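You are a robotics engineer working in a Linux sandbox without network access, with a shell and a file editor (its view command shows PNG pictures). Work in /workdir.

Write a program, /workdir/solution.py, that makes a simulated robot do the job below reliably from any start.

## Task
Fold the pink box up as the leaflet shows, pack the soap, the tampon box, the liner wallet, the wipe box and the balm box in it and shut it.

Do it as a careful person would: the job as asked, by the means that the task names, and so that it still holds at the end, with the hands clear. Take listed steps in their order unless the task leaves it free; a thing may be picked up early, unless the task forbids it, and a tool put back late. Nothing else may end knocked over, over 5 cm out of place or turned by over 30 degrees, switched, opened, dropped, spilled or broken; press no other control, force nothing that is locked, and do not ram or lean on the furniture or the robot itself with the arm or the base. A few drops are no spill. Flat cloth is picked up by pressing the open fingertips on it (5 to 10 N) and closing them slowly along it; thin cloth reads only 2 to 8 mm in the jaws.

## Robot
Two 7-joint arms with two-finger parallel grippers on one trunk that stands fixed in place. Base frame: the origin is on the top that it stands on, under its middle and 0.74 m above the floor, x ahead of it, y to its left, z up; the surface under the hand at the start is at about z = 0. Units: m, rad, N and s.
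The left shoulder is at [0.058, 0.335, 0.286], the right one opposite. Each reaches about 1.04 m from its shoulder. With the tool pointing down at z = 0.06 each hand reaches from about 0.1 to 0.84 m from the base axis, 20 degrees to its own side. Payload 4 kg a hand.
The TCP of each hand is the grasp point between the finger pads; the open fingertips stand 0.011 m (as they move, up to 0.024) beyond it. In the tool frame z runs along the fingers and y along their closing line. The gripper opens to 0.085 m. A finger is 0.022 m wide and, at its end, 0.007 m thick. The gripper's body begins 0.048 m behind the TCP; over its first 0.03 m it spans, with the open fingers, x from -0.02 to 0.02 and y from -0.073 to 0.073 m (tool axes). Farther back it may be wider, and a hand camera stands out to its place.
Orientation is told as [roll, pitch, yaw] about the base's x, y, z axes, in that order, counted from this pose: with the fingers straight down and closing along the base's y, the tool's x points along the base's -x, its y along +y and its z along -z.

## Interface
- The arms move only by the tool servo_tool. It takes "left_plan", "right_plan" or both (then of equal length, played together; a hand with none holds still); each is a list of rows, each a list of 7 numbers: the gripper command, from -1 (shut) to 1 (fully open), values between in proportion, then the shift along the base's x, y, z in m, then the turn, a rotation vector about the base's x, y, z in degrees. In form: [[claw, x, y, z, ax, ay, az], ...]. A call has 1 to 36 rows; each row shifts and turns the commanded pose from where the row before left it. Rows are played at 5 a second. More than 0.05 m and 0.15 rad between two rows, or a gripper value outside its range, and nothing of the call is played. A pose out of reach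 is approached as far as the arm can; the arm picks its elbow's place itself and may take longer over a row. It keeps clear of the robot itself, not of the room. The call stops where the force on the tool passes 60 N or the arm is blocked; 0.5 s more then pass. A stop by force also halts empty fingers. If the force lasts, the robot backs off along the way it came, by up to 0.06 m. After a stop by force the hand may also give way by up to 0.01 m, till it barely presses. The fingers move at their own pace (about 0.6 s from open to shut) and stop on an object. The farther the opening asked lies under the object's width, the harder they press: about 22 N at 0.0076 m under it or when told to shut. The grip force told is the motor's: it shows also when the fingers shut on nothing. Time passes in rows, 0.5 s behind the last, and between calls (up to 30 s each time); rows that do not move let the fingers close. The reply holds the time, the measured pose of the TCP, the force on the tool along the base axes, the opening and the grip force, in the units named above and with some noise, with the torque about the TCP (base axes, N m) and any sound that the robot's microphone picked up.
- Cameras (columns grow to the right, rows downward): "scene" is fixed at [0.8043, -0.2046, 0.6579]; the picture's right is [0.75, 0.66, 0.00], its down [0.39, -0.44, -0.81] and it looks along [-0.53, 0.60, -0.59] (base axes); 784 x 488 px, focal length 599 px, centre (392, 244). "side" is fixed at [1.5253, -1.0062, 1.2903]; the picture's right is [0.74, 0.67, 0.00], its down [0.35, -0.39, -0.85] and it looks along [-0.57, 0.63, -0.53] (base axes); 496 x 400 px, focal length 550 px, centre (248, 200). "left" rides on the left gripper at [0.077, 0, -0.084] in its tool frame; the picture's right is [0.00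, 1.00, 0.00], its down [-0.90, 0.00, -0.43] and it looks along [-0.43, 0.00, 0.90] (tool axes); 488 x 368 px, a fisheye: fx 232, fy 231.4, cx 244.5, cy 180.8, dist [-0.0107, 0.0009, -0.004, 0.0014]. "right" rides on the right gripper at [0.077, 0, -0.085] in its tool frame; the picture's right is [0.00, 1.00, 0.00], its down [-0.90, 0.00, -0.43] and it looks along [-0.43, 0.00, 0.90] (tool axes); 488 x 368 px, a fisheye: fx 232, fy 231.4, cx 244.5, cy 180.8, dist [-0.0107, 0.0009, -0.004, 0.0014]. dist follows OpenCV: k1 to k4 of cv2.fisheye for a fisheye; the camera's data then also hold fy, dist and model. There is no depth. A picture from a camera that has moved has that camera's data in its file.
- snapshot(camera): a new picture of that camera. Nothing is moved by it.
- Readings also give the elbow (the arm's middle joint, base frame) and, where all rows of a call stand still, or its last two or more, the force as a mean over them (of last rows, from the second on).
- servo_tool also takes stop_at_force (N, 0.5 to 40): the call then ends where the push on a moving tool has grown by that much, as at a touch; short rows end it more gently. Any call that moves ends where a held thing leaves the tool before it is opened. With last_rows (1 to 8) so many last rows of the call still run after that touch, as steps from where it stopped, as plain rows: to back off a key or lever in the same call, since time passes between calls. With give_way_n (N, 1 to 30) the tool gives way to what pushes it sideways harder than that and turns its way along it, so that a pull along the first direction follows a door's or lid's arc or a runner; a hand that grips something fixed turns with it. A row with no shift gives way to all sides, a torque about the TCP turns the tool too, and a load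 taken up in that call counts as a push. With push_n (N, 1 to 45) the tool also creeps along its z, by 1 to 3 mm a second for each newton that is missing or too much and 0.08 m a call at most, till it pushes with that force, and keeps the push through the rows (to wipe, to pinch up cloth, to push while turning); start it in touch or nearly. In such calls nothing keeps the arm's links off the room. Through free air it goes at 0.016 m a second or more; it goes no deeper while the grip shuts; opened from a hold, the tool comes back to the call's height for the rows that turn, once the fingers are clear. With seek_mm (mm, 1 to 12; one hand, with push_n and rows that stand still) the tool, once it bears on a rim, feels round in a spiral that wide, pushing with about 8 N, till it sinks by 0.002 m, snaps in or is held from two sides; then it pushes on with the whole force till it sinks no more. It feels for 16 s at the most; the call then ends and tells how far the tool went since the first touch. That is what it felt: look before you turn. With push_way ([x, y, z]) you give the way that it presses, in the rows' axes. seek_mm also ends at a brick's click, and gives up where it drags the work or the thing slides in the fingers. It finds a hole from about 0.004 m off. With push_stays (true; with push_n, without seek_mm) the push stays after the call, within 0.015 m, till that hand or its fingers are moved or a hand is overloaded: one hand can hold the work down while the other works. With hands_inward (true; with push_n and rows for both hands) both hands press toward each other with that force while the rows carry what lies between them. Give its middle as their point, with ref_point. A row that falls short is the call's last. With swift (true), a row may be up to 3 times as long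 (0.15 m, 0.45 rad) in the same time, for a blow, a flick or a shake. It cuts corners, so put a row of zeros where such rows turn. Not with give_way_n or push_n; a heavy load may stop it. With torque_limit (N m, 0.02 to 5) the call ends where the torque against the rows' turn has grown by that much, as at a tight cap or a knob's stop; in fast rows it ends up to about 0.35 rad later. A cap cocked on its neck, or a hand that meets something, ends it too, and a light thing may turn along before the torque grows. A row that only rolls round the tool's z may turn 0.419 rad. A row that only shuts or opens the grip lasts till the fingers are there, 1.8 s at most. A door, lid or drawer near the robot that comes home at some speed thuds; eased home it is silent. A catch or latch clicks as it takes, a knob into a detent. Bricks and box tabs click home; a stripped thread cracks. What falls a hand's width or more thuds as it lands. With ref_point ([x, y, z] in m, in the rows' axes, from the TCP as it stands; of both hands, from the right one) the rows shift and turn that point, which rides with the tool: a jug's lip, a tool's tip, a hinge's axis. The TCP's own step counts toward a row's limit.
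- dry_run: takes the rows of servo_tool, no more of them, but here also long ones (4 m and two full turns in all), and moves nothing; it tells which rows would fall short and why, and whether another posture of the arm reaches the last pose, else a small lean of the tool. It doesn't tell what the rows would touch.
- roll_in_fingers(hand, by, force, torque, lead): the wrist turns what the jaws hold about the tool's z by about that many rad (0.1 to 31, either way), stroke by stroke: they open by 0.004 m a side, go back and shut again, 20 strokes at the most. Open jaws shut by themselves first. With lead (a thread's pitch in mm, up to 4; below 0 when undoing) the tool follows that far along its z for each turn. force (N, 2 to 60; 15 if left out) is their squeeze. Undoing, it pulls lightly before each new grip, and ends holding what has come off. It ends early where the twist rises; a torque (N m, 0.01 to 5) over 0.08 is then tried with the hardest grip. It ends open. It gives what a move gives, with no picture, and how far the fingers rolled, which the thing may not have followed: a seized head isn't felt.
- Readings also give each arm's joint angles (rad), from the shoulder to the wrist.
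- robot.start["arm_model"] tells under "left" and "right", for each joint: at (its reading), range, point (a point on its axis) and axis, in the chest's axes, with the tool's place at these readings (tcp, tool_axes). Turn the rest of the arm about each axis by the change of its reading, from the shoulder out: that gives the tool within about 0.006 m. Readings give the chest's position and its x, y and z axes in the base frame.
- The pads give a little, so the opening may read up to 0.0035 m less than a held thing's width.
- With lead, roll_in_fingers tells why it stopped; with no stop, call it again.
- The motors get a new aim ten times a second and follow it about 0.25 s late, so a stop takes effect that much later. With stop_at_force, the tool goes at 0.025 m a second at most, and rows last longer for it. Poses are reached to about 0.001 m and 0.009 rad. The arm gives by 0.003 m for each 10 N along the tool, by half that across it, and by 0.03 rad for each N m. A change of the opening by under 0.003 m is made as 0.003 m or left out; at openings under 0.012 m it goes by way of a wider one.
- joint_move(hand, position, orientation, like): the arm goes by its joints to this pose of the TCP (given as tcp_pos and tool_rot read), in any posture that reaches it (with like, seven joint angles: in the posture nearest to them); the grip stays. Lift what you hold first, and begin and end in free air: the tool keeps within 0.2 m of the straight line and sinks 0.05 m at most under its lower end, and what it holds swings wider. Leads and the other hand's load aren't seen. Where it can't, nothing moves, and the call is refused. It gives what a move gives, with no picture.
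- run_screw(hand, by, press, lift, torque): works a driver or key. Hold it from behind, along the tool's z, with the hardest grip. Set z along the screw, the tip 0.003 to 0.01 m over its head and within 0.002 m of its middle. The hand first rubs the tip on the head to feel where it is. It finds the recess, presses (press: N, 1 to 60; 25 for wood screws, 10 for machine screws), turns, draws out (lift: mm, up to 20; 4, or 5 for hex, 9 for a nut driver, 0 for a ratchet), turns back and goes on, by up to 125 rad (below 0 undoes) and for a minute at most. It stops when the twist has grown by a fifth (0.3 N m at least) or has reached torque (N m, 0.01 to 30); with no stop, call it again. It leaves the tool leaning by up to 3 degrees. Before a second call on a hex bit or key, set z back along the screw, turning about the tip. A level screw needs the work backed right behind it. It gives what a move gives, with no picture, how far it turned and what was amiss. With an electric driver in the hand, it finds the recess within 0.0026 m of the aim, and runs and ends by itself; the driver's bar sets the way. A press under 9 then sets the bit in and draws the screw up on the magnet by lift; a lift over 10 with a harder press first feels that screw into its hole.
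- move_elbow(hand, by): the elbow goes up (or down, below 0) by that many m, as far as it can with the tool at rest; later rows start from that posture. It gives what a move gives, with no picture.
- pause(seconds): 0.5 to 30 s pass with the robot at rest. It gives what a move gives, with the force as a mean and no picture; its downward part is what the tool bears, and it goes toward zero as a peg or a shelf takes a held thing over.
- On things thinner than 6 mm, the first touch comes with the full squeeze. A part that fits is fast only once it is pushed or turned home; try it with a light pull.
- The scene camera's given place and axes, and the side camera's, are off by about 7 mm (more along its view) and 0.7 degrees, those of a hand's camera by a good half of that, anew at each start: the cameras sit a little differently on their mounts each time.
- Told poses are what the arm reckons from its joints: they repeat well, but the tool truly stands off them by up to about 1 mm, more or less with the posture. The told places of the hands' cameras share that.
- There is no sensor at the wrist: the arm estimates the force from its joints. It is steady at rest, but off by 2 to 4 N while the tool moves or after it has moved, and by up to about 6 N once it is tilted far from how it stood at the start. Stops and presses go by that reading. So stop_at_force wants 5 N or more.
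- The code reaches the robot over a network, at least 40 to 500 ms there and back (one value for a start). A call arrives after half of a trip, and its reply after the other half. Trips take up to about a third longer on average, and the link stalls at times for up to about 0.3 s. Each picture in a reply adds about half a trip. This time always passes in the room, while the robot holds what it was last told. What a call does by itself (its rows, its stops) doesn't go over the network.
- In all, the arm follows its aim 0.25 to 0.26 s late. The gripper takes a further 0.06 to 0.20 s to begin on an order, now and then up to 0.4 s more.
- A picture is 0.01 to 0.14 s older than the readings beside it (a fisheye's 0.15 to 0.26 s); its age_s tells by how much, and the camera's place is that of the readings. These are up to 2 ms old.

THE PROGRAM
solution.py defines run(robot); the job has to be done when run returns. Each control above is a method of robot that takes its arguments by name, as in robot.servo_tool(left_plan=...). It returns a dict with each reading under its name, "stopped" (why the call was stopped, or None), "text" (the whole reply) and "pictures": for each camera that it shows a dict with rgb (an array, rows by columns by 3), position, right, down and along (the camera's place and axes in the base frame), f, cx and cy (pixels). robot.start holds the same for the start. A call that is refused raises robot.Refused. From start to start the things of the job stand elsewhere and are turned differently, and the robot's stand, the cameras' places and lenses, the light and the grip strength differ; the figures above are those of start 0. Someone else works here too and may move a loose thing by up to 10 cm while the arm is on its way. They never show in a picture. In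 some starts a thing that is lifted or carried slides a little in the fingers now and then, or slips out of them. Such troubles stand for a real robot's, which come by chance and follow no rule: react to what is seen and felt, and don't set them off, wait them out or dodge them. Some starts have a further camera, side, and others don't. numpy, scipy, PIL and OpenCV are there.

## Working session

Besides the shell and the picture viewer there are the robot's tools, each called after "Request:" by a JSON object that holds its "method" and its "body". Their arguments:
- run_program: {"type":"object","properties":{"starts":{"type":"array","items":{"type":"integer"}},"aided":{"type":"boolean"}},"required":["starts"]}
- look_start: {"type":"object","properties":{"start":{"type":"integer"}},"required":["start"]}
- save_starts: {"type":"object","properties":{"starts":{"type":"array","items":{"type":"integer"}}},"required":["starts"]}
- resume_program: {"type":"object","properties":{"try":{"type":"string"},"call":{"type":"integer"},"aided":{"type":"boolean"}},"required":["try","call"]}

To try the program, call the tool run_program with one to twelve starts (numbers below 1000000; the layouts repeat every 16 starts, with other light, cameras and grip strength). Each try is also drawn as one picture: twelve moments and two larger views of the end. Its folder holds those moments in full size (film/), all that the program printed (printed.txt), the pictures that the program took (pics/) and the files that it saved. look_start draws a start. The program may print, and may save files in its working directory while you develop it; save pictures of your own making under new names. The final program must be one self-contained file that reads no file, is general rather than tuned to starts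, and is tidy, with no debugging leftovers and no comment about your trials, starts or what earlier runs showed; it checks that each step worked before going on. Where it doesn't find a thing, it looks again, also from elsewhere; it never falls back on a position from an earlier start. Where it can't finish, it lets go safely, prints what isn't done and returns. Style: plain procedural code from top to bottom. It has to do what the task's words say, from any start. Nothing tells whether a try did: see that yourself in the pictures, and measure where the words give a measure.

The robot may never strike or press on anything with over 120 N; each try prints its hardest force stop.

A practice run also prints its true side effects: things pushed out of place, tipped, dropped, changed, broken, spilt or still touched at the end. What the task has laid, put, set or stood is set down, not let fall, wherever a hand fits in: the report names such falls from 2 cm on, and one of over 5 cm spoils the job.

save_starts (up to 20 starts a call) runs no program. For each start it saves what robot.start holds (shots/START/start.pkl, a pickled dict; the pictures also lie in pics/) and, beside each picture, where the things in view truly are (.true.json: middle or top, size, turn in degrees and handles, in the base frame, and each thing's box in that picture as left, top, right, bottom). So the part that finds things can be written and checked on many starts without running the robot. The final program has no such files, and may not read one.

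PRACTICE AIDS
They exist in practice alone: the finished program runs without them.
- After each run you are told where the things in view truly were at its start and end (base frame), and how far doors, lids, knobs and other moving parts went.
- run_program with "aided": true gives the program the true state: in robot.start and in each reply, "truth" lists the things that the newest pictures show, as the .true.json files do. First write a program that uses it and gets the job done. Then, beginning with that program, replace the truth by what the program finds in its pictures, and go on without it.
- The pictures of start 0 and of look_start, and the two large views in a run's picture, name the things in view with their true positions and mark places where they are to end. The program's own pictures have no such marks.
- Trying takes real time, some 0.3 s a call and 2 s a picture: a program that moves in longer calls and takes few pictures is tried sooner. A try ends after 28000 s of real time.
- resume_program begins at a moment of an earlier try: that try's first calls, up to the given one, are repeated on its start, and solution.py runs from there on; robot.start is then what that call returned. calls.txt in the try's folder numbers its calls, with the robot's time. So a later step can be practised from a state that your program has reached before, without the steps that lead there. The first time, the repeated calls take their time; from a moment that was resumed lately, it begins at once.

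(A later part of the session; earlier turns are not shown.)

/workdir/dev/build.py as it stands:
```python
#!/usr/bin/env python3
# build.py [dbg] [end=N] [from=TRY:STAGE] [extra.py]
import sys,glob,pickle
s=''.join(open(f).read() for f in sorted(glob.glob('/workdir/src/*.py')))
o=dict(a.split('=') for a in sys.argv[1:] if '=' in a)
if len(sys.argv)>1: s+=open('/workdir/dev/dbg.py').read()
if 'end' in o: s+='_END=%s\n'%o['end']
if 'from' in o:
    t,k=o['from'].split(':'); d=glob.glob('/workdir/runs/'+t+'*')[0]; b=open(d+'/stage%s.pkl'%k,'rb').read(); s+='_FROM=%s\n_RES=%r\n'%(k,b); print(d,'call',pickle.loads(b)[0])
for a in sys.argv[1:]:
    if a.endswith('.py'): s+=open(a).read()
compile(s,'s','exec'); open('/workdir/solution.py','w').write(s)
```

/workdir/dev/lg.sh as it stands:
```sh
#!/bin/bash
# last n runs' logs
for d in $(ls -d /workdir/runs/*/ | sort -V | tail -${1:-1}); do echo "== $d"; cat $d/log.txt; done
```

```bash
cd /workdir; cat src/d_carton.py
```

```text
# -------------------------------------------------------------- the carton

# How far ahead of the robot the box's middle lies: with the inner wall's edge
# past the table's edge, with the front wall on the table, and with the lid in reach.
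X_ROLL, X_PRESS, X_LID = 385, 372, 400
TOE, HEEL = (-75.5, 0), (74, 1.5)  # the floor's front and back edge, as (Y, Z)


def behind_panel(angle, radius):
    """A point on the outer face of a raised panel, as (distance from its crease, height)."""
    return (radius * cos(angle) + 1.5 * sin(angle),
            max(0.3, 1.5 + radius * sin(angle) - 1.5 * cos(angle)))


def lift_panel(hand, finger, length):
    """Queue the raising of a panel that lies flat on the table.

    finger(d, z) is the pose with the fingers' edge at d from the crease. They
    press on the panel's edge and take it up by friction. It springs back, but
    stays high enough for them to get under it and push it upright.
    """
    press = 12
    move(hand, [finger(length + 6, -1), finger(length - press, -1)],
         [here(-hand), here(-hand) + finger(press / 4, 0) - finger(0, 0)], speed=50)
    move(hand, [finger(*((length - press + angle / 25) * toward(angle)))
                for angle in (5.5, 11, 17, 24.5, 33.5, 43, 52, 61)], speed=60)
    move(hand, [finger(length + 5, 0.8 * length), finger(length + 5, 2)], speed=150)
    move(hand, [finger(length - 7, 2)]
         + [finger((length - 5) * cos(angle), length * sin(angle) - 11)
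            for angle in range(25, 86, 10)], speed=70)


def floor_hold(hand, x, y, out):
    """Shut fingers on the box's floor, the wrist leaning forward too if the reach needs it."""
    for forward in range(0, 31, 3):
        hold = pose(hand, (x, y, 0), bearing((out, -forward)), out, -forward)
        if in_reach(hand, hold):
            break
    return hold


def side_finger(hand, distance, z):
    return pose(hand, (111.5 + distance, 0, z), edge=-1)


def side_over(hand):
    return [side_finger(hand, *behind_panel(angle, 32)) for angle in (100, 115, 130, 140, 150)]


def side_release(hand):
    path = [side_finger(hand, *behind_panel(*at)) for at in ((120, 36), (90, 38), (62, 44))]
    return path + [path[-1] + 40 * UP]


def side_of(hand):
    """The name of the side that lies toward a hand."""
    return "side", hand if sin(state["box"]["yaw"]) > 0 else -hand


def fold_side(hand):
    """Fold a side up and over, while the other hand holds the floor down."""
    side, length = side_of(hand), 45.3

    def finger(distance, z):
        return side_finger(hand, distance, z)

    for _ in range(4):
        hold = floor_hold(-hand, 25, 0, 12)
        move(hand, [finger(length + 6, 70), finger(length + 6, 8)], [hold + 70 * UP, hold + 8 * UP])
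        move(-hand, hold - 7 * UP, speed=40)
        lift_panel(hand, finger, length)
        move(hand, side_over(hand), speed=70)
        move(hand, side_release(hand), [here(-hand)] * 3 + [hold + 75 * UP], speed=150)
        play()
        state["box"][side] = 70
        if look(hand, side)[0] > 50:
            return
    raise RuntimeError("a side did not come up")


def drag_box(hand, x, y, yaw):
    """Queue the move of a hand that grips the box, which brings the box to that place."""
    box, grip = state["box"], here(hand)
    turn = wrap(yaw - box["yaw"] - 45) + 45  # a half turn swings the lid round by the left
    for part in np.linspace(0, 1, 2 + int(abs(turn) / 8))[1:]:
        place = turned(grip[:2], part * turn, place_of(box)) + part * ((x, y) - place_of(box))
        move(hand, np.r_[place, grip[2], grip[3] + part * turn, turned(grip[4:6], part * turn), 0],
             speed=110)
    box.update(x=x, y=y, yaw=yaw)


def holds_card(hand, thickness):
    return abs(gap(hand) - thickness) < 1.4 + thickness / 6


def bring_box():
    """Take the carton by its raised side to between the arms, with its lid toward the robot."""
    hand = RIGHT
    side = side_of(hand)
    for _ in range(4):
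        box = state["box"]
        angle = np.clip(box[side], 55, 85)
        above, grip = (pose(hand, (111.5 + up * cos(angle), 20, 1.5 + up * sin(angle)), FRONT,
                            90 - angle, opening=40) for up in (75, 15))
        move(hand, above, (380, 470, 150, 90, 0, 0, 0) if hand == RIGHT else rest_pose(RIGHT))
        move(hand, grip, speed=120)
        move(hand, [here(hand, opening=0)] * 3, speed=60)
        if play() and holds_card(hand, 3):
            turn = wrap(90 - box["yaw"], 180)
            drag_box(hand, X_ROLL, 0.6 * box["y"], box["yaw"] + 0.4 * turn)
            drag_box(hand, X_ROLL, 0, box["yaw"] + 0.6 * turn)
            drag_box(hand, X_ROLL, 0, 90)
            play()
        move(hand, [here(hand, opening=30)] * 2, speed=100)
        move(hand, here(hand) - np.r_[60 * tool_axes(*here(hand)[3:6])[:, 2], 0, 0, 0, 0])
        flat = LEFT if side_of(RIGHT) == side else RIGHT
        look(flat, side)
        box, hand = state["box"], -flat
        if abs(box["x"] - X_ROLL) < 8 and abs(box["y"]) < 12 and abs(wrap(box["yaw"] - 90)) < 4:
            return flat
    raise RuntimeError("the box could not be brought between the arms")


def fold_sides():
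    """Steps 1 and 2: both sides up, and held over till their creases have set."""
    look(RIGHT)
    fold_side(RIGHT)
    fold_side(bring_box())
    for _ in range(3):
        move_both(lambda h: [side_finger(h, 43, 85), side_finger(h, 40, 32)])
        move_both(lambda h: [side_finger(h, *behind_panel(a, 33)) for a in (60, 80)] + side_over(h),
                  speed=70)
        if play():
            wait(20)
            move_both(side_release, speed=100)
        state["box"].update({("side", s): 85 for s in HANDS})
        if min(look(LEFT, ("side", LEFT), ("side", RIGHT))) > 76:
            return
    raise RuntimeError("the sides do not stay up")


def sweep_ears(hand):
    """Sweep the two ears of a side in, and on against that side so that they stay in."""
    hold = floor_hold(-hand, 50, 0, 15)
    for end in (1, -1):
        arc = [pose(hand, (111.5 - radius * sin(angle), end * (70.8 + radius * cos(angle)), 7))
               for angle, radius in ((-45, 47), (-25, 38), (0, 37), (25, 38), (50, 38), (75, 38),
                                     (100, 38), (125, 38))]
        if end > 0:
            move(hand, [arc[0] + 60 * UP, arc[0]], [hold + 70 * UP, hold + 8 * UP], speed=200)
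            move(-hand, hold - 6 * UP, speed=40)
        else:
            move(hand, [arc[0] + 53 * UP, arc[0]], speed=200)
        move(hand, arc[1:] + [pose(hand, (x, end * 36, 7)) for x in (90, 94, 94)], speed=100)
        move(hand, [pose(hand, (88, end * 34, 20)), pose(hand, (88, end * 30, 60))], speed=200)
    upright = ((140, 60), (140, 33), (121, 33), (121, 33), (140, 40), (140, 75))
    move(hand, [pose(hand, (x, 0, z)) for x, z in upright],
         [here(-hand)] * 5 + [hold + 75 * UP], speed=200)
    play()


def fold_ears():
    """Step 3: the four ears in."""
    for hand in HANDS:
        ears = ("front ear", hand), ("back ear", hand)
        for _ in range(3):
            sweep_ears(hand)
            state["box"].update(dict.fromkeys(ears, 89))
            if min(look(hand, ("side", hand), *ears)) > 65:
                break
        else:
            raise RuntimeError("the ears do not stay in")


def on_inner_wall(front, curl, radius):
    """(Y, Z) of a point on the inner wall, which is curled by `curl` from the front wall."""
    point = (45 * toward(front) + 7 * toward(front + min(0.8 * curl, 95))
             + radius * toward(front + curl) + 1.5 * toward(front + curl - 90))
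    return np.array([-74 - point[0], 1.5 + point[1]])


def roll_front():
    """Raise the front wall, roll it over the ears and pin the inner wall's edge on the floor."""
    def finger(point, edge=1, back=0):
        return pose(RIGHT, (50, *point), FRONT, back=back, edge=-edge)

    hold = floor_hold(LEFT, 65, 35, 15)
    move(RIGHT, [finger((-179, 80)), finger((-179, 8))], [hold + 80 * UP, hold + 8 * UP])
    move(RIGHT, finger((-179, -12)), hold - 8 * UP, speed=50)
    move(RIGHT, finger((-161.5, -12)), speed=50)
    for front, curl, under in ((2, 3, 8), (4, 6, 8), (9, 12, 7), (16, 18, 6), (26, 20, 5),
                               (38, 20, 4), (50, 20, 3), (62, 20, 3)):
        move(RIGHT, finger(on_inner_wall(front, curl, 43.5) + (under, -12)), speed=60 + front)
    move(RIGHT, [finger(on_inner_wall(*at)) for at in ((76, 22, 31), (89, 28, 32))], speed=100)
    for front, curl, radius, edge, back in (
            (89, 45, 32, 1, 5), (89, 60, 32, 1, 10), (89, 75, 32, 1, 15), (85, 90, 32, 1, 20),
            (85, 104, 32, 1, 26), (85, 118, 32, 1, 32), (87, 130, 34, 1, 32),
            (90, 150, 21, -1, 30), (90, 160, 28, -1, 25)):
        move(RIGHT, finger(on_inner_wall(front, curl, radius), edge, back), speed=40)
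    move(RIGHT, [finger((-52, 12), -1, 17), finger((-47, 6), -1, 9), finger((-46, -2), -1, 2)],
         speed=40)
    return play()


def wall_jaws(hand, outer, opening, z=7):
    """Jaws across the front wall, with the outer pad at that Y."""
    return pose(hand, (58, outer + opening / 2, z), out=8, opening=opening)


def pinch_front(hand, leave=None):
    """Squeeze the inner wall against the front wall; the other hand leaves in between."""
    move(hand, [here(hand, z=max(65, here(hand)[2])), wall_jaws(hand, -90, 64, 65)])
    move(hand, wall_jaws(hand, -90, 64), speed=120)
    move(hand, [wall_jaws(hand, -77, 50)] + [wall_jaws(hand, -76, 33)] * 2, speed=60)
    if leave is not None:
        move(-hand, leave)
    move(hand, [wall_jaws(hand, -74, 20)] + [wall_jaws(hand, -70.5, 0)] * 4, speed=60)
    return play() and holds_card(hand, 9.5)


def seat_tabs():
    """Press on the wall's top, which drives the tabs into their slots."""
    move_both(lambda h: [pose(h, (60, -71, z), out=12) for z in (75, 53)])
    move_both(lambda h: pose(h, (60, -71, 40), out=12), speed=40)
    play()


def fold_front():
    """Steps 4 and 5: the front wall up, rolled over and locked."""
    state["heard"] = ""
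    for attempt in range(3):
        rolled = roll_front()
        away = [pose(RIGHT, (50, -28, 12), FRONT), pose(RIGHT, (60, -20, 70), FRONT, out=8)]
        shut = rolled and pinch_front(LEFT, away)
        if rolled and not shut and gap(LEFT) > 12:
            shut = pinch_front(RIGHT)
            move(RIGHT, [here(RIGHT, opening=36)] * 3 + [here(RIGHT, z=70, opening=36)])
        if shut:
            drag_box(LEFT, X_PRESS, 0, 90)
        move(LEFT, [here(LEFT, opening=36)] * 3, speed=60)
        rise(75)
        if shut:
            seat_tabs()
        state["box"].update({"front wall": 90, "wall top": 90, "inner wall": 90})
        state["box"].update({("side", s): 90 for s in HANDS})
        if look(LEFT, "front wall")[0] > 78 and "click" in state["heard"]:
            return
        break
    raise RuntimeError("the front wall did not lock")


def pitched(hand, point, pitch, out=0, opening=0):
    """Jaws across Y: the hand leans outward, and is then pitched toward the lid."""
    heading, lean = heading_and_lean(rotation(-pitch, 0, 0) @ tool_axes(0, out, 0))
    return pose(hand, point, heading, *lean, opening=opening)


def tray_grip(tilt, opening=0, above=0):
    """The left hand on the front wall of the tray, tipped onto its toe (or heel, below 0)."""
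    point = turned((-70.5, 12 + above), tilt, TOE if tilt > 0 else HEEL)
    return pitched(LEFT, (30, *point), -tilt, 10, opening)


def flap_grip(tilt, angle, radius=190, opening=0):
    """The right hand on the straight flap, with the back wall at that angle to the tray."""
    point = turned(HEEL, tilt, TOE) + radius * toward(tilt + angle)
    return pitched(RIGHT, (35, *point), max(90 - tilt - angle, -12), 0, opening)


def fold_back():
    """Step 6 and the flap of step 7. It ends with the right hand holding the lid down.

    The tray is tipped back to start the crease, and forward to offer the flap
    to the right hand. That raises the back wall, and lays the lid down again
    with the flap upright.
    """
    for _ in range(3):
        move(LEFT, tray_grip(0, 30, 58), pose(RIGHT, (200, 40, 250), opening=80))
        move(LEFT, [tray_grip(0, 30)] + [tray_grip(0)] * 4, speed=120)
        if play() and holds_card(LEFT, 9.5):
            drag_box(LEFT, X_LID, 0, 90)
            move(LEFT, [tray_grip(tilt) - 2 * UP for tilt in range(-8, -49, -8)])
            move(LEFT, [tray_grip(tilt) for tilt in (*range(-40, 1, 8), *np.arange(7.5, 46, 7.5))])
            over = flap_grip(45, 15, 250, 80)
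            move(RIGHT, [over - (0, 120, 0, 0, 0, 0, 0), over])
            move(RIGHT, [flap_grip(45, 15, opening=80)] + [flap_grip(45, 15)] * 3)
            if play() and holds_card(RIGHT, 3):
                break
            move(RIGHT, [here(RIGHT, opening=80), over, over - (0, 160, 0, 0, 0, 0, 0)])
            move(LEFT, [tray_grip(tilt) for tilt in range(40, -1, -8)])
        move(LEFT, [here(LEFT, opening=30)] * 3)
        state["box"]["back wall"] = 13
        look(LEFT, "back wall", y=30)
    else:
        raise RuntimeError("the lid could not be taken by its flap")
    path = np.linspace((45, 15), (0, 93), 10)[1:]
    move(LEFT, [tray_grip(tilt) for tilt, _ in path], [flap_grip(*at, 191) for at in path])
    move(RIGHT, [flap_grip(0, angle, 191) for angle in (100, 108)])
    move(RIGHT, [pose(RIGHT, (35, 74 + 184 * cos(angle), 7.5 + 184 * sin(angle)))
                 for angle in range(90, -1, -10)])
    move(RIGHT, here(RIGHT) - 9 * UP, speed=40)
    move(LEFT, [tray_grip(tilt) for tilt in (-8, -16, -22)] + [tray_grip(-22, 50)] * 3
         + [tray_grip(-22, 50, 60)], speed=150)
    if not (play() and holds_card(RIGHT, 3)):
        raise RuntimeError("the lid slipped from the fingers")
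    state["box"].update({"floor": 17, "back wall": 0, "flap": 90})


def look_at_wing(hand):
    """Look at the lid while the other hand holds it down; gives the wing's angle."""
    wing = "wing", hand
    state["box"].setdefault(wing, 0)
    for z in (150, 190):
        move(hand, [here(hand, z=max(75, here(hand)[2])), pose(hand, (95, 130, z), opening=OPEN)])
        if locate(picture(hand), ("floor", "flap", wing)):
            return state["box"][wing]
    raise RuntimeError("the lid is not to be seen where it is held")


def fold_wing(hand):
    """Fold a wing right over onto the lid, from where it springs back to just past upright."""
    length = 36.8

    def finger(distance, z):
        return pose(hand, (107.1 + distance, 215, z + 1.2), back=-12, edge=-1)

    look_at_wing(hand)
    for _ in range(4):
        move(hand, [finger(length + 6, 75), finger(length + 6, 8)])
        lift_panel(hand, finger, length)
        move(hand, [finger(*behind_panel(angle, 25)) for angle in (100, 115, 130, 145, 160)]
             + [finger(-25, 1)] * 8, speed=70)
        move(hand, [finger(*behind_panel(130, 28)), finger(*behind_panel(95, 30)), finger(8, 32)],
             speed=150)
        play()
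        state["box"]["wing", hand] = 95
        if look_at_wing(hand) > 72:
            return
    raise RuntimeError("a wing of the lid did not come up")


def fold_wings():
    """The rest of step 7: each hand folds its wing while the other holds the lid down."""
    fold_wing(LEFT)
    hold = pose(LEFT, (55, 205, 0), out=6)
    move(LEFT, [hold + 75 * UP, hold + 10 * UP])
    move(LEFT, hold - 7 * UP, speed=40)
    move(RIGHT, [here(RIGHT, z=8)] + [here(RIGHT, z=8, opening=40)] * 2)
    state["box"]["flap"] = 52
    fold_wing(RIGHT)
    move(LEFT, hold + 75 * UP, speed=80)


def on_lid(rise_angle, radius, off):
    """(Y, Z) of a point `off` the outer face of the lid, which stands open by rise_angle."""
    return np.array([74, 46.5]) + turned((-radius, 1.5 + off), -rise_angle)


def lid_finger(point, back=0):
    return pose(RIGHT, (0, *point), FRONT, back=back, edge=1)


def lid_press(angle, radius, off=0):
    back = min(36, 0.8 * (90 - angle))
    return lid_finger(on_lid(angle, radius, off + 22 * max(0, sin(back - angle))), back)


def front_finger(y, z, forward=0, opening=0):
    return pose(LEFT, (0, y, z), FRONT, back=-forward, opening=opening, edge=-1)


def raise_lid():
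    """The left hand holds the front wall, and the right one pushes the lid up and over."""
    def jaws(z, opening, y=0):
        return pitched(LEFT, (55, y - 70.5, z), 0, 22, opening)

    move(LEFT, jaws(110, 28), lid_finger((280, 150)))
    move(LEFT, jaws(55, 28), lid_finger((280, 90)))
    move(LEFT, jaws(14, 28), lid_finger((278, 30)), speed=120)
    move(LEFT, [jaws(14, 0)] * 4, lid_finger((268, 8)))
    if not (play() and holds_card(LEFT, 9.5)):
        move(LEFT, [here(LEFT, opening=28)] * 3)
        rise(130)
        return False
    move(RIGHT, [lid_finger((74 + 184 * cos(angle), 184 * sin(angle) - 26 + angle / 8))
                 for angle in range(10, 91, 10)], speed=170)
    move(RIGHT, [lid_press(80, 123), lid_press(70, 124), lid_press(60, 125)], speed=150)
    move(LEFT, [jaws(14, 25, -3), jaws(14, 50, -15), jaws(14, 50, -15), jaws(66, 50, -15),
                pose(LEFT, (40, -125, 70), -40, 10, -14, 60)])
    return play()


def tuck_lid():
    """Bring the lid down against the left hand, which then guides the flap inside the wall."""
    move(LEFT, [front_finger(-118, 45, 28, 70), front_finger(-106, 36, 28, 70)])
    move(LEFT, front_finger(-75, 36, 28, 70), speed=80)
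    move(RIGHT, [lid_press(50, 125, -1), lid_press(40, 125, -1), lid_press(28, 123, -1)], speed=120)
    move(LEFT, [front_finger(-100, 46, 14, 30), front_finger(-104, 46)],
         [lid_press(26, 72, -1), lid_press(13, 72, -2)])
    for y, z, forward, angle, off in (
            (-90, 48, 0, 13, -2), (-80, 52, 0, 15, -2), (-68, 54, 4, 17, -2), (-56, 58, 10, 18, -2),
            (-56, 58, 10, 13, -4), (-60, 58, 10, 8, -4), (-65, 58, 10, 4, -4)):
        move(LEFT, front_finger(y, z, forward), lid_press(angle, 72, off), speed=40)
    move(LEFT, [front_finger(-78, 60, 14), front_finger(-75, 85, 14), front_finger(-38, 85, 14)])
    move(LEFT, front_finger(-38, 51, 14), lid_press(3, 72), speed=60)
    play()
    rise(120)


def lid_angle():
    """The lid's angle, as both hands see it from the sides."""
    move_both(lambda h: pose(h, (190, -10, 110), out=25, opening=OPEN))
    views = [picture(hand) for hand in HANDS]
    box = fit(views, {**state["box"], "back wall": 89, "lid": 91, "flap": 90}, PLACE)
    box = best_of(views, box, [{}] + [{"lid": angle, "flap": 52} for angle in range(0, 81, 10)])
    state["box"] = fit(views, box, {**PLACE, "lid": 8})
    return state["box"]["lid"] if state["box"]["match"] > 0.85 else 0


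def shut_lid():
    """Step 8: the lid shut, with its wings and flap inside the walls."""
    for _ in range(3):
        look(LEFT, "back wall", y=30)
        if raise_lid():
            break
    else:
        raise RuntimeError("the lid could not be raised")
    tuck_lid()
    if lid_angle() < 86:
        raise RuntimeError("the lid does not stay shut")
```

```bash
cd /workdir; dev/build.py dbg; ls runs | tail -5
```

```text
025_start4
026_start4
028_start1
028_start14
028_start25
```

Request:
{"method": "run_program", "body": {"starts": [4], "aided": true}}

```text
start 4: the program ran to its end; ended at 394 s after 159 calls; force stops 0; side effects: none; picture: runs/029_start4/film.png
truly, at the start (base frame, m): pink box middle [0.314, 0.242, 0.002], turned 99.0 degrees; soap middle [0.338, -0.088, 0.011], turned 148.0 degrees; pink box inside top [0.312, 0.241, 0.003], turned 99.0 degrees; tampon box middle [0.165, -0.156, 0.013], turned 158.0 degrees; liner wallet middle [0.315, 0.014, 0.009], turned -71.0 degrees; wipe box middle [0.405, 0.599, 0.01], turned -3.0 degrees; balm box middle [0.336, 0.46, 0.011], turned 140.0 degrees; pink box left side middle [0.334, 0.109, 0.002], turned to 0.0 degrees (shut 90.0, open 0.0); pink box left front ear middle [0.432, 0.124, 0.002], turned to -0.0 degrees (shut 90.0, open 0.0); pink box right front ear middle [0.392, 0.389, 0.002], turned to -0.0 degrees (shut 90.0, open 0.0); pink box left back ear middle [0.239, 0.095, 0.002], turned to 0.0 degrees (shut 90.0, open 0.0); pink box right side middle [0.294, 0.374, 0.002], turned to 0.0 degrees (shut 90.0, open 0.0); pink box left lid wing middle [0.144, 0.091, 0.002], turned to 0.0 degrees (shut 90.0, open 0.0); pink box front wall middle [0.41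, 0.256, 0.002], turned to -0.0 degrees (shut 90.0, open 0.0); pink box wall top middle [0.435, 0.26, 0.002], turned to -0.0 degrees (shut 90.0, open 0.0); pink box inner wall middle [0.46, 0.264, 0.002], turned to -0.0 degrees (shut 90.0, open 0.0)
truly, at the end (base frame, m): pink box middle [0.351, 0.033, 0.002], turned 106.0 degrees; soap middle [0.377, 0.027, 0.014], turned -71.0 degrees; pink box inside top [0.349, 0.033, 0.003], turned 106.0 degrees; tampon box middle [0.383, -0.035, 0.016], turned -165.0 degrees; liner wallet middle [0.303, 0.064, 0.012], turned 106.0 degrees; wipe box middle [0.322, -0.007, 0.013], turned 105.0 degrees; balm box middle [0.351, 0.099, 0.014], turned -75.0 degrees; pink box right front ear middle [0.396, 0.132, 0.024], turned to 89.6 degrees (shut 90.0, open 0.0); pink box left lid wing middle [0.302, -0.091, 0.106], turned to 93.0 degrees (shut 90.0, open 0.0); pink box right side middle [0.32, 0.141, 0.024], turned to 89.1 degrees (shut 90.0, open 0.0); pink box wall top middle [0.419, 0.052, 0.047], turned to 87.8 degrees (shut 90.0, open 0.0); pink box left side middle [0.381, -0.075, 0.024], turned to 89.1 degrees (shut 90.0, open 0.0); pink box right lid wing middle [0.244, 0.113, 0.106], turned to 93.0 degrees (shut 90.0, open 0.0); pink box front wall middle [0.422, 0.053, 0.024], turned to 89.3 degrees (shut 90.0, open 0.0); pink box inner wall middle [0.416, 0.051, 0.025], turned to 91.3 degrees (shut 90.0, open 0.0); pink box left back ear middle [0.305, -0.07, 0.024], turned to 87.5 degrees (shut 90.0, open 0.0)
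truly, parts that move: pink box left side turns from 90 (shut) to 0 (open) degrees: 0 at the start, 0 to 144.7 on the way, 89.1 at the end; pink box left front ear turns from 90 (shut) to 0 (open) degrees: -0 at the start, -19.9 to 172 on the way, 89.6 at the end; pink box right front ear turns from 90 (shut) to 0 (open) degrees: -0 at the start, -18.1 to 146.5 on the way, 89.6 at the end; pink box left back ear turns from 90 (shut) to 0 (open) degrees: 0 at the start, -20.3 to 87.5 on the way, 87.5 at the end; pink box right side turns from 90 (shut) to 0 (open) degrees: 0 at the start, 0 to 144 on the way, 89.1 at the end; pink box left lid wing turns from 90 (shut) to 0 (open) degrees: 0 at the start, 0 to 172 on the way, 93 at the end; pink box front wall turns from 90 (shut) to 0 (open) degrees: -0 at the start, -0.7 to 91 on the way, 89.3 at the end; pink box wall top turns from 90 (shut) to 0 (open) degrees: -0 at the start, -0 to 97.3 on the way, 87.8 at the end
Stopped: the lid does not stay shut.
Not done: shutting the lid.
```

```bash
cd /workdir; dev/lg.sh | cut -c1-190
```

```text
== /workdir/runs/029_start4/
== 0 find_everything call 0 t 0 cpu 1
  find_everything soap: (337 -90 149) h22 m0.95 err(-1 -2 1) z11
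  find_everything tamp: (163 -156 68) h26 m0.91 err(-2 0 -0) z13
  find_everything line: (313 13 108) h18 m0.96 err(-2 -1 -1) z9
  find_everything wipe: (406 598 -3) h20 m0.91 err(1 -1 -0) z10
  find_everything balm: (337 459 140) h22 m0.90 err(1 -1 -0) z11
  blank m0.97  box(1 -0 y0.2) grip 0.1
== 1 clear_work_area call 9 t 10 cpu 4
  approach tamp: (165 -157 68) h26 m0.98 err(0 -1 -0) z13
[12|20] pick_up R(-372 206 11|-1 0 2|w72)
[13|21] pick_up R(-372 206 11|-4 1 1|w46)
  recover tamp: (171 -211 63) h26 m0.97 err(-1 -2 -1) z13
  approach tamp: (172 -212 64) h26 m0.98 err(0 -3 0) z13
[18|26] pick_up R(-427 207 11|0 1 1|w72)
[19|28] pick_up R(-427 206 12|-2 2 0|w55)
[20|29] pick_up R(-427 207 46|-1 0 1|w55)
[21|34] set_aside R(-568 31 46|-3 1 0|w55)
[22|36] put_down R(-567 32 13|-2 2 0|w55)
  approach soap: (337 -88 147) h22 m0.98 err(-1 0 -1) z11
[25|42] pick_up R(-329 26 7|-2 0 1|w58)
[26|43] pick_up R(-329 25 8|-1 1 1|w42)
[27|44] pick_up R(-329 26 41|-2 1 -1|w42)
[28|46] set_aside R(-499 -24 41|-1 0 0|w42)
[29|47] put_down R(-499 -24 8|-1 1 0|w42)
  approach line: (314 13 108) h18 m0.97 err(-1 -1 -1) z9
[32|52] pick_up R(-225 33 3|-3 0 1|w66)
[33|54] pick_up R(-225 33 5|-2 -1 0|w48)
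[34|55] pick_up R(-225 33 38|-1 0 -2|w48)
[35|57] set_aside R(-486 71 37|-1 1 2|w48)
[36|58] put_down R(-485 70 4|-2 -1 2|w48)
  clear_work_area soap: (411 -252 90) h22 m0.94 err(1 -2 0) z11
  clear_work_area line: (313 -250 90) h18 m0.96 err(-1 -1 -0) z9
  clear_work_area balm: (337 459 160) h22 m0.72 err(1 -1 20) z11
== 2 fold_sides call 38 t 61 cpu 6
  see True m0.98 (312 242 98.4)  box(-1 -2 y0.1)
[41|75] fold_side L(24 0 4|8 3 36|w0) R(-104 -1 27|-4 1 3|w0) LS=129
[42|78] fold_side LS=67
  see True m0.98 (312 242 98.4) LS~66 box(0 -2 y0.1)
[45|85] bring_box R(-118 19 14|-2 1 1|w3)
[46|88] bring_box R(-118 19 15|-3 2 -1|w3)
  see True m0.99 (387 -2 90.0) LS~64 box(1 0 y0.3)
[49|102] fold_side L(101 0 25|4 2 5|w0) R(-25 -1 4|-11 7 31|w0) RS=135
[50|105] fold_side RS=69
  see True m0.99 (388 -3 90.2) RS~69 box(1 0 y0.3)
[53|111] fold_sides L(100 0 23|12 2 10|w0) R(-99 0 22|-10 3 13|w0) LS=139 RS=139 LFE=-4 RFE=-4 LBE=-4 RBE=-4
[55|134] look LS=86 RS=86 LFE=-7 LBE=-8 RBE=-6
  see True m0.99 (389 -7 90.1) RS~86 LS~85 box(4 1 y0.4)
== 3 fold_ears call 56 t 134 cpu 7
[57|142] sweep_ears L(80 -49 7|0 -3 0|w0) R(-51 -4 5|-6 3 28|w0) box(0 -3 y0.6) RFE=146 RBE=86
[58|146] sweep_ears RFE=86
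  see True m0.99 (391 -10 90.5) RS~86 RFE~85 RBE~102 box(3 1 y0.2)
[61|156] sweep_ears L(51 -4 5|6 0 23|w0) R(-91 -36 8|3 -2 2|w0) box(5 -3 y0.1) LS=72 LFE=172 LBE=87
[62|160] sweep_ears box(5 -2 y0.3) LS=87 LFE=90
[63|161] look box(5 -2 y0.3)
  see True m0.99 (390 -4 90.7) LS~86 LFE~87 LBE~87 box(-1 -3 y0.1)
== 4 fold_front call 64 t 161 cpu 8
[65|169] roll_front L(63 36 5|2 6 34|w0) R(-50 -50 65|-2 -4 3|w0) LFE=101 RFE=99 FW=91 WT=56 IW=12
[66|173] roll_front L(63 36 5|2 6 34|w0) R(-49 -35 3|0 1 12|w0) LS=90 RS=90 LFE=91 RFE=90 WT=97 IW=57
[67|178] pinch_front L(58 -71 7|2 -1 1|w9) R(-60 -20 69|-2 0 1|w0) LS=88 RS=88 WT=72 IW=108
  heard click, click
[68|183] seat_tabs L(58 -72 48|2 3 18|w0) R(-60 -71 44|-2 1 9|w0) box(-6 -8 y2.2 t2) WT=89 IW=90
[69|185] look box(-5 -8 y1.9)
  see True m0.99 (380 -8 91.7) FW~87 box(3 0 y0.2)
== 5 fold_back call 70 t 185 cpu 8
[71|189] fold_back L(30 -70 11|0 2 0|w10)
[72|197] fold_back L(30 -79 11|2 -1 -2|w9) box(2 -22 y0.3 t45)
[73|202] fold_back L(30 -79 11|1 -2 -2|w9) R(-35 125 270|-3 0 2|w3) box(2 -22 y-0.8 t45)
[74|210] fold_back R(-35 258 7|-5 3 37|w3) box(2 4 y0.2 t17) FL=90
== 6 fold_wings call 74 t 210 cpu 8
[75|211] look_at_wing R(-35 258 7|-4 3 36|w3) box(2 4 y0.2 t17) BW=16
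  see True m0.97 (398 0 89.8) floor~17 FL~90 RW~-4 box(2 2 y0.4 t17)
[77|220] fold_wing L(93 216 6|3 1 10|w0) R(-38 257 7|-14 2 33|w3) box(0 3 y0.2 t17) RW=172
[78|222] fold_wing L(126 216 33|0 -1 0|w0) R(-38 257 7|-14 1 36|w3) box(0 3 y0.1 t17) RW=94
[79|223] look_at_wing R(-38 257 7|-14 0 32|w3) box(0 3 y0.2 t17)
  see True m0.96 (398 -1 89.6) floor~17 FL~91 RW~98 box(1 3 y0.3 t17)
[81|228] look_at_wing L(54 205 3|4 1 28|w0) box(1 3 y0.1 t17) FL=52
  see True m0.97 (397 0 89.8) floor~17 FL~51 LW~-4 box(0 2 y-0.0 t17)
[83|236] fold_wing L(54 204 3|8 -1 29|w0) R(-94 217 6|-1 1 16|w0) box(0 2 y-0.0 t17) LW=172
[84|238] fold_wing L(54 204 3|8 0 29|w0) R(-127 216 32|-3 1 1|w0) box(0 2 y-0.0 t17) LW=94
[85|240] look_at_wing L(54 204 3|8 0 29|w0) box(0 2 y-0.0 t17)
  see True m0.97 (397 1 89.8) floor~17 FL~48 LW~99 box(-1 2 y-0.1 t17)
== 7 pack_things call 87 t 242 cpu 9
  see True m0.99 (395 0 89.6) BW~14 FL~51 box(0 -3 y0.3)
[90|249] approach box(0 -3 y0.3)
  approach soap: (409 -250 89) h22 m0.98 err(-1 0 -1) z11
[92|254] approach box(0 -3 y0.3)
  approach soap: (411 -252 90) h22 m0.96 err(1 -2 -0) z11
[94|256] pick_up R(-252 -15 6|-2 1 3|w58) box(0 -3 y0.3)
[95|257] pick_up R(-252 -15 7|-2 0 1|w42) box(0 -3 y0.3)
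[96|258] pick_up R(-252 -15 41|0 1 1|w42) box(0 -3 y0.3)
[97|264] pack R(-9 -20 67|-1 -2 1|w42) box(0 -3 y0.3)
[98|265] put_down R(-9 -20 11|-2 0 1|w42) box(0 -3 y0.3)
[99|267] pack box(0 -3 y0.2)
  see True m0.98 (395 0 89.5)  box(0 -3 y0.3)
  pack soap: (415 -13 89) h22 m0.93 err(-1 0 -1) z14
[101|270] approach box(0 -3 y0.2)
  approach tamp: (360 -330 -1) h26 m0.85 err(-5 -2 89) z13
[103|272] approach box(0 -3 y0.3)
  approach tamp: (363 -328 90) h26 m0.87 err(-2 0 -0) z13
[105|278] approach box(0 -3 y0.2)
  approach tamp: (365 -330 90) h26 m0.97 err(0 -2 -0) z13
[107|280] pick_up R(-331 31 10|-1 0 2|w72) box(0 -3 y0.2)
[108|281] pick_up R(-332 30 12|-2 0 2|w55) box(0 -3 y0.2)
[109|282] pick_up R(-332 31 46|0 0 1|w56) box(0 -3 y0.2)
[110|288] pack box(0 -3 y0.4)
[111|289] put_down R(-71 -13 14|-1 1 1|w55) box(0 -3 y0.4)
[112|291] pack box(0 -3 y0.4)
  see True m0.95 (395 0 89.4)  box(0 -3 y0.5)
  pack tamp: (406 -73 88) h26 m0.81 err(-2 1 -2) z16
[114|299] approach box(0 -3 y0.3)
  approach line: (315 -250 90) h18 m0.98 err(1 -1 -0) z9
[116|301] pick_up R(-251 82 1|-2 0 2|w66) box(0 -3 y0.3)
[117|302] pick_up R(-251 81 2|-3 1 1|w48) box(0 -3 y0.3)
[118|303] pick_up R(-251 81 36|-1 -1 0|w48) box(0 -3 y0.3)
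[119|309] pack R(44 41 60|-2 -1 1|w47) box(0 -3 y0.3)
[120|310] put_down R(44 33 5|-1 0 1|w47) box(0 -3 y0.3)
[121|312] pack box(0 -3 y0.3)
  see True m0.99 (395 1 89.2)  box(-1 -3 y0.6)
  pack line: (359 43 90) h18 m0.94 err(-2 0 0) z12
[123|318] approach box(-1 -3 y0.7)
  approach wipe: (405 598 -3) h20 m0.98 err(0 -1 -0) z10
[125|320] pick_up L(596 -2 5|1 0 0|w60) box(-1 -3 y0.7)
[126|322] pick_up L(596 -2 6|1 0 -2|w43) box(-1 -3 y0.7)
[127|322] pick_up L(596 -2 40|1 0 -1|w43) box(-1 -3 y0.7)
[128|327] pack L(-34 42 66|2 0 -1|w43) box(-1 -3 y0.7)
[129|329] put_down L(-30 35 10|1 1 -1|w43) box(-1 -3 y0.7)
[130|331] pack box(-1 -3 y0.8)
  see True m0.98 (399 -2 89.8)  box(2 1 y0.1)
  pack wipe: (361 -32 88) h20 m0.91 err(1 -2 -1) z13
  approach balm: (336 459 140) h22 m0.93 err(0 -1 -0) z11
[134|340] pick_up L(460 65 7|0 -1 1|w38)
[135|341] pick_up L(461 65 7|1 -1 0|w22)
[136|342] pick_up L(461 65 40|1 1 -1|w22)
  STOP stopped in row 12 (left hand): the held thing left the tool; the commanded pose is now the measured one
[137|345] pack L(216 11 43|1 0 1|w12) R(-299 31 107|-1 1 1|w85)
  recover balm: (378 262 24) h22 m0.96 err(0 -1 -0) z11
  approach balm: (378 261 24) h22 m0.96 err(0 -2 -0) z11
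[142|351] pick_up L(264 23 8|0 -1 0|w38)
[143|352] pick_up L(263 22 8|0 1 0|w22)
[144|353] pick_up L(263 22 41|1 0 -1|w22)
[145|356] pack L(68 -23 66|1 0 -1|w22)
[146|357] put_down L(64 -23 11|0 0 0|w22)
  see True m0.96 (397 -3 89.8)  box(3 -1 y-0.0)
  pack balm: (423 60 89) h22 m0.94 err(1 -2 -1) z14
[149|363] run box(3 -1 y0.0)
== 8 shut_lid call 149 t 363 cpu 14
[150|366] look box(3 -1 y0.0)
  see True m0.96 (399 -2 89.4) BW~14 box(2 1 y0.4)
[152|372] raise_lid L(56 -70 13|2 -2 0|w10) R(0 278 8|-3 2 2|w0) FL=64
[153|378] raise_lid L(40 -124 70|3 1 0|w60) box(2 -10 y0.0) LID=25 FL=52
[154|387] tuck_lid L(0 -48 59|1 0 2|w0) R(0 10 58|-3 1 10|w0) box(2 15 y0.1) BW=91 LID=86 FL=32
[155|388] tuck_lid L(0 -48 54|3 0 10|w0) R(1 11 58|-2 0 4|w0) box(2 15 y0.1) FL=23
[156|392] lid_angle box(34 48 y16.3)
FAIL RuntimeError('the lid does not stay shut')
```

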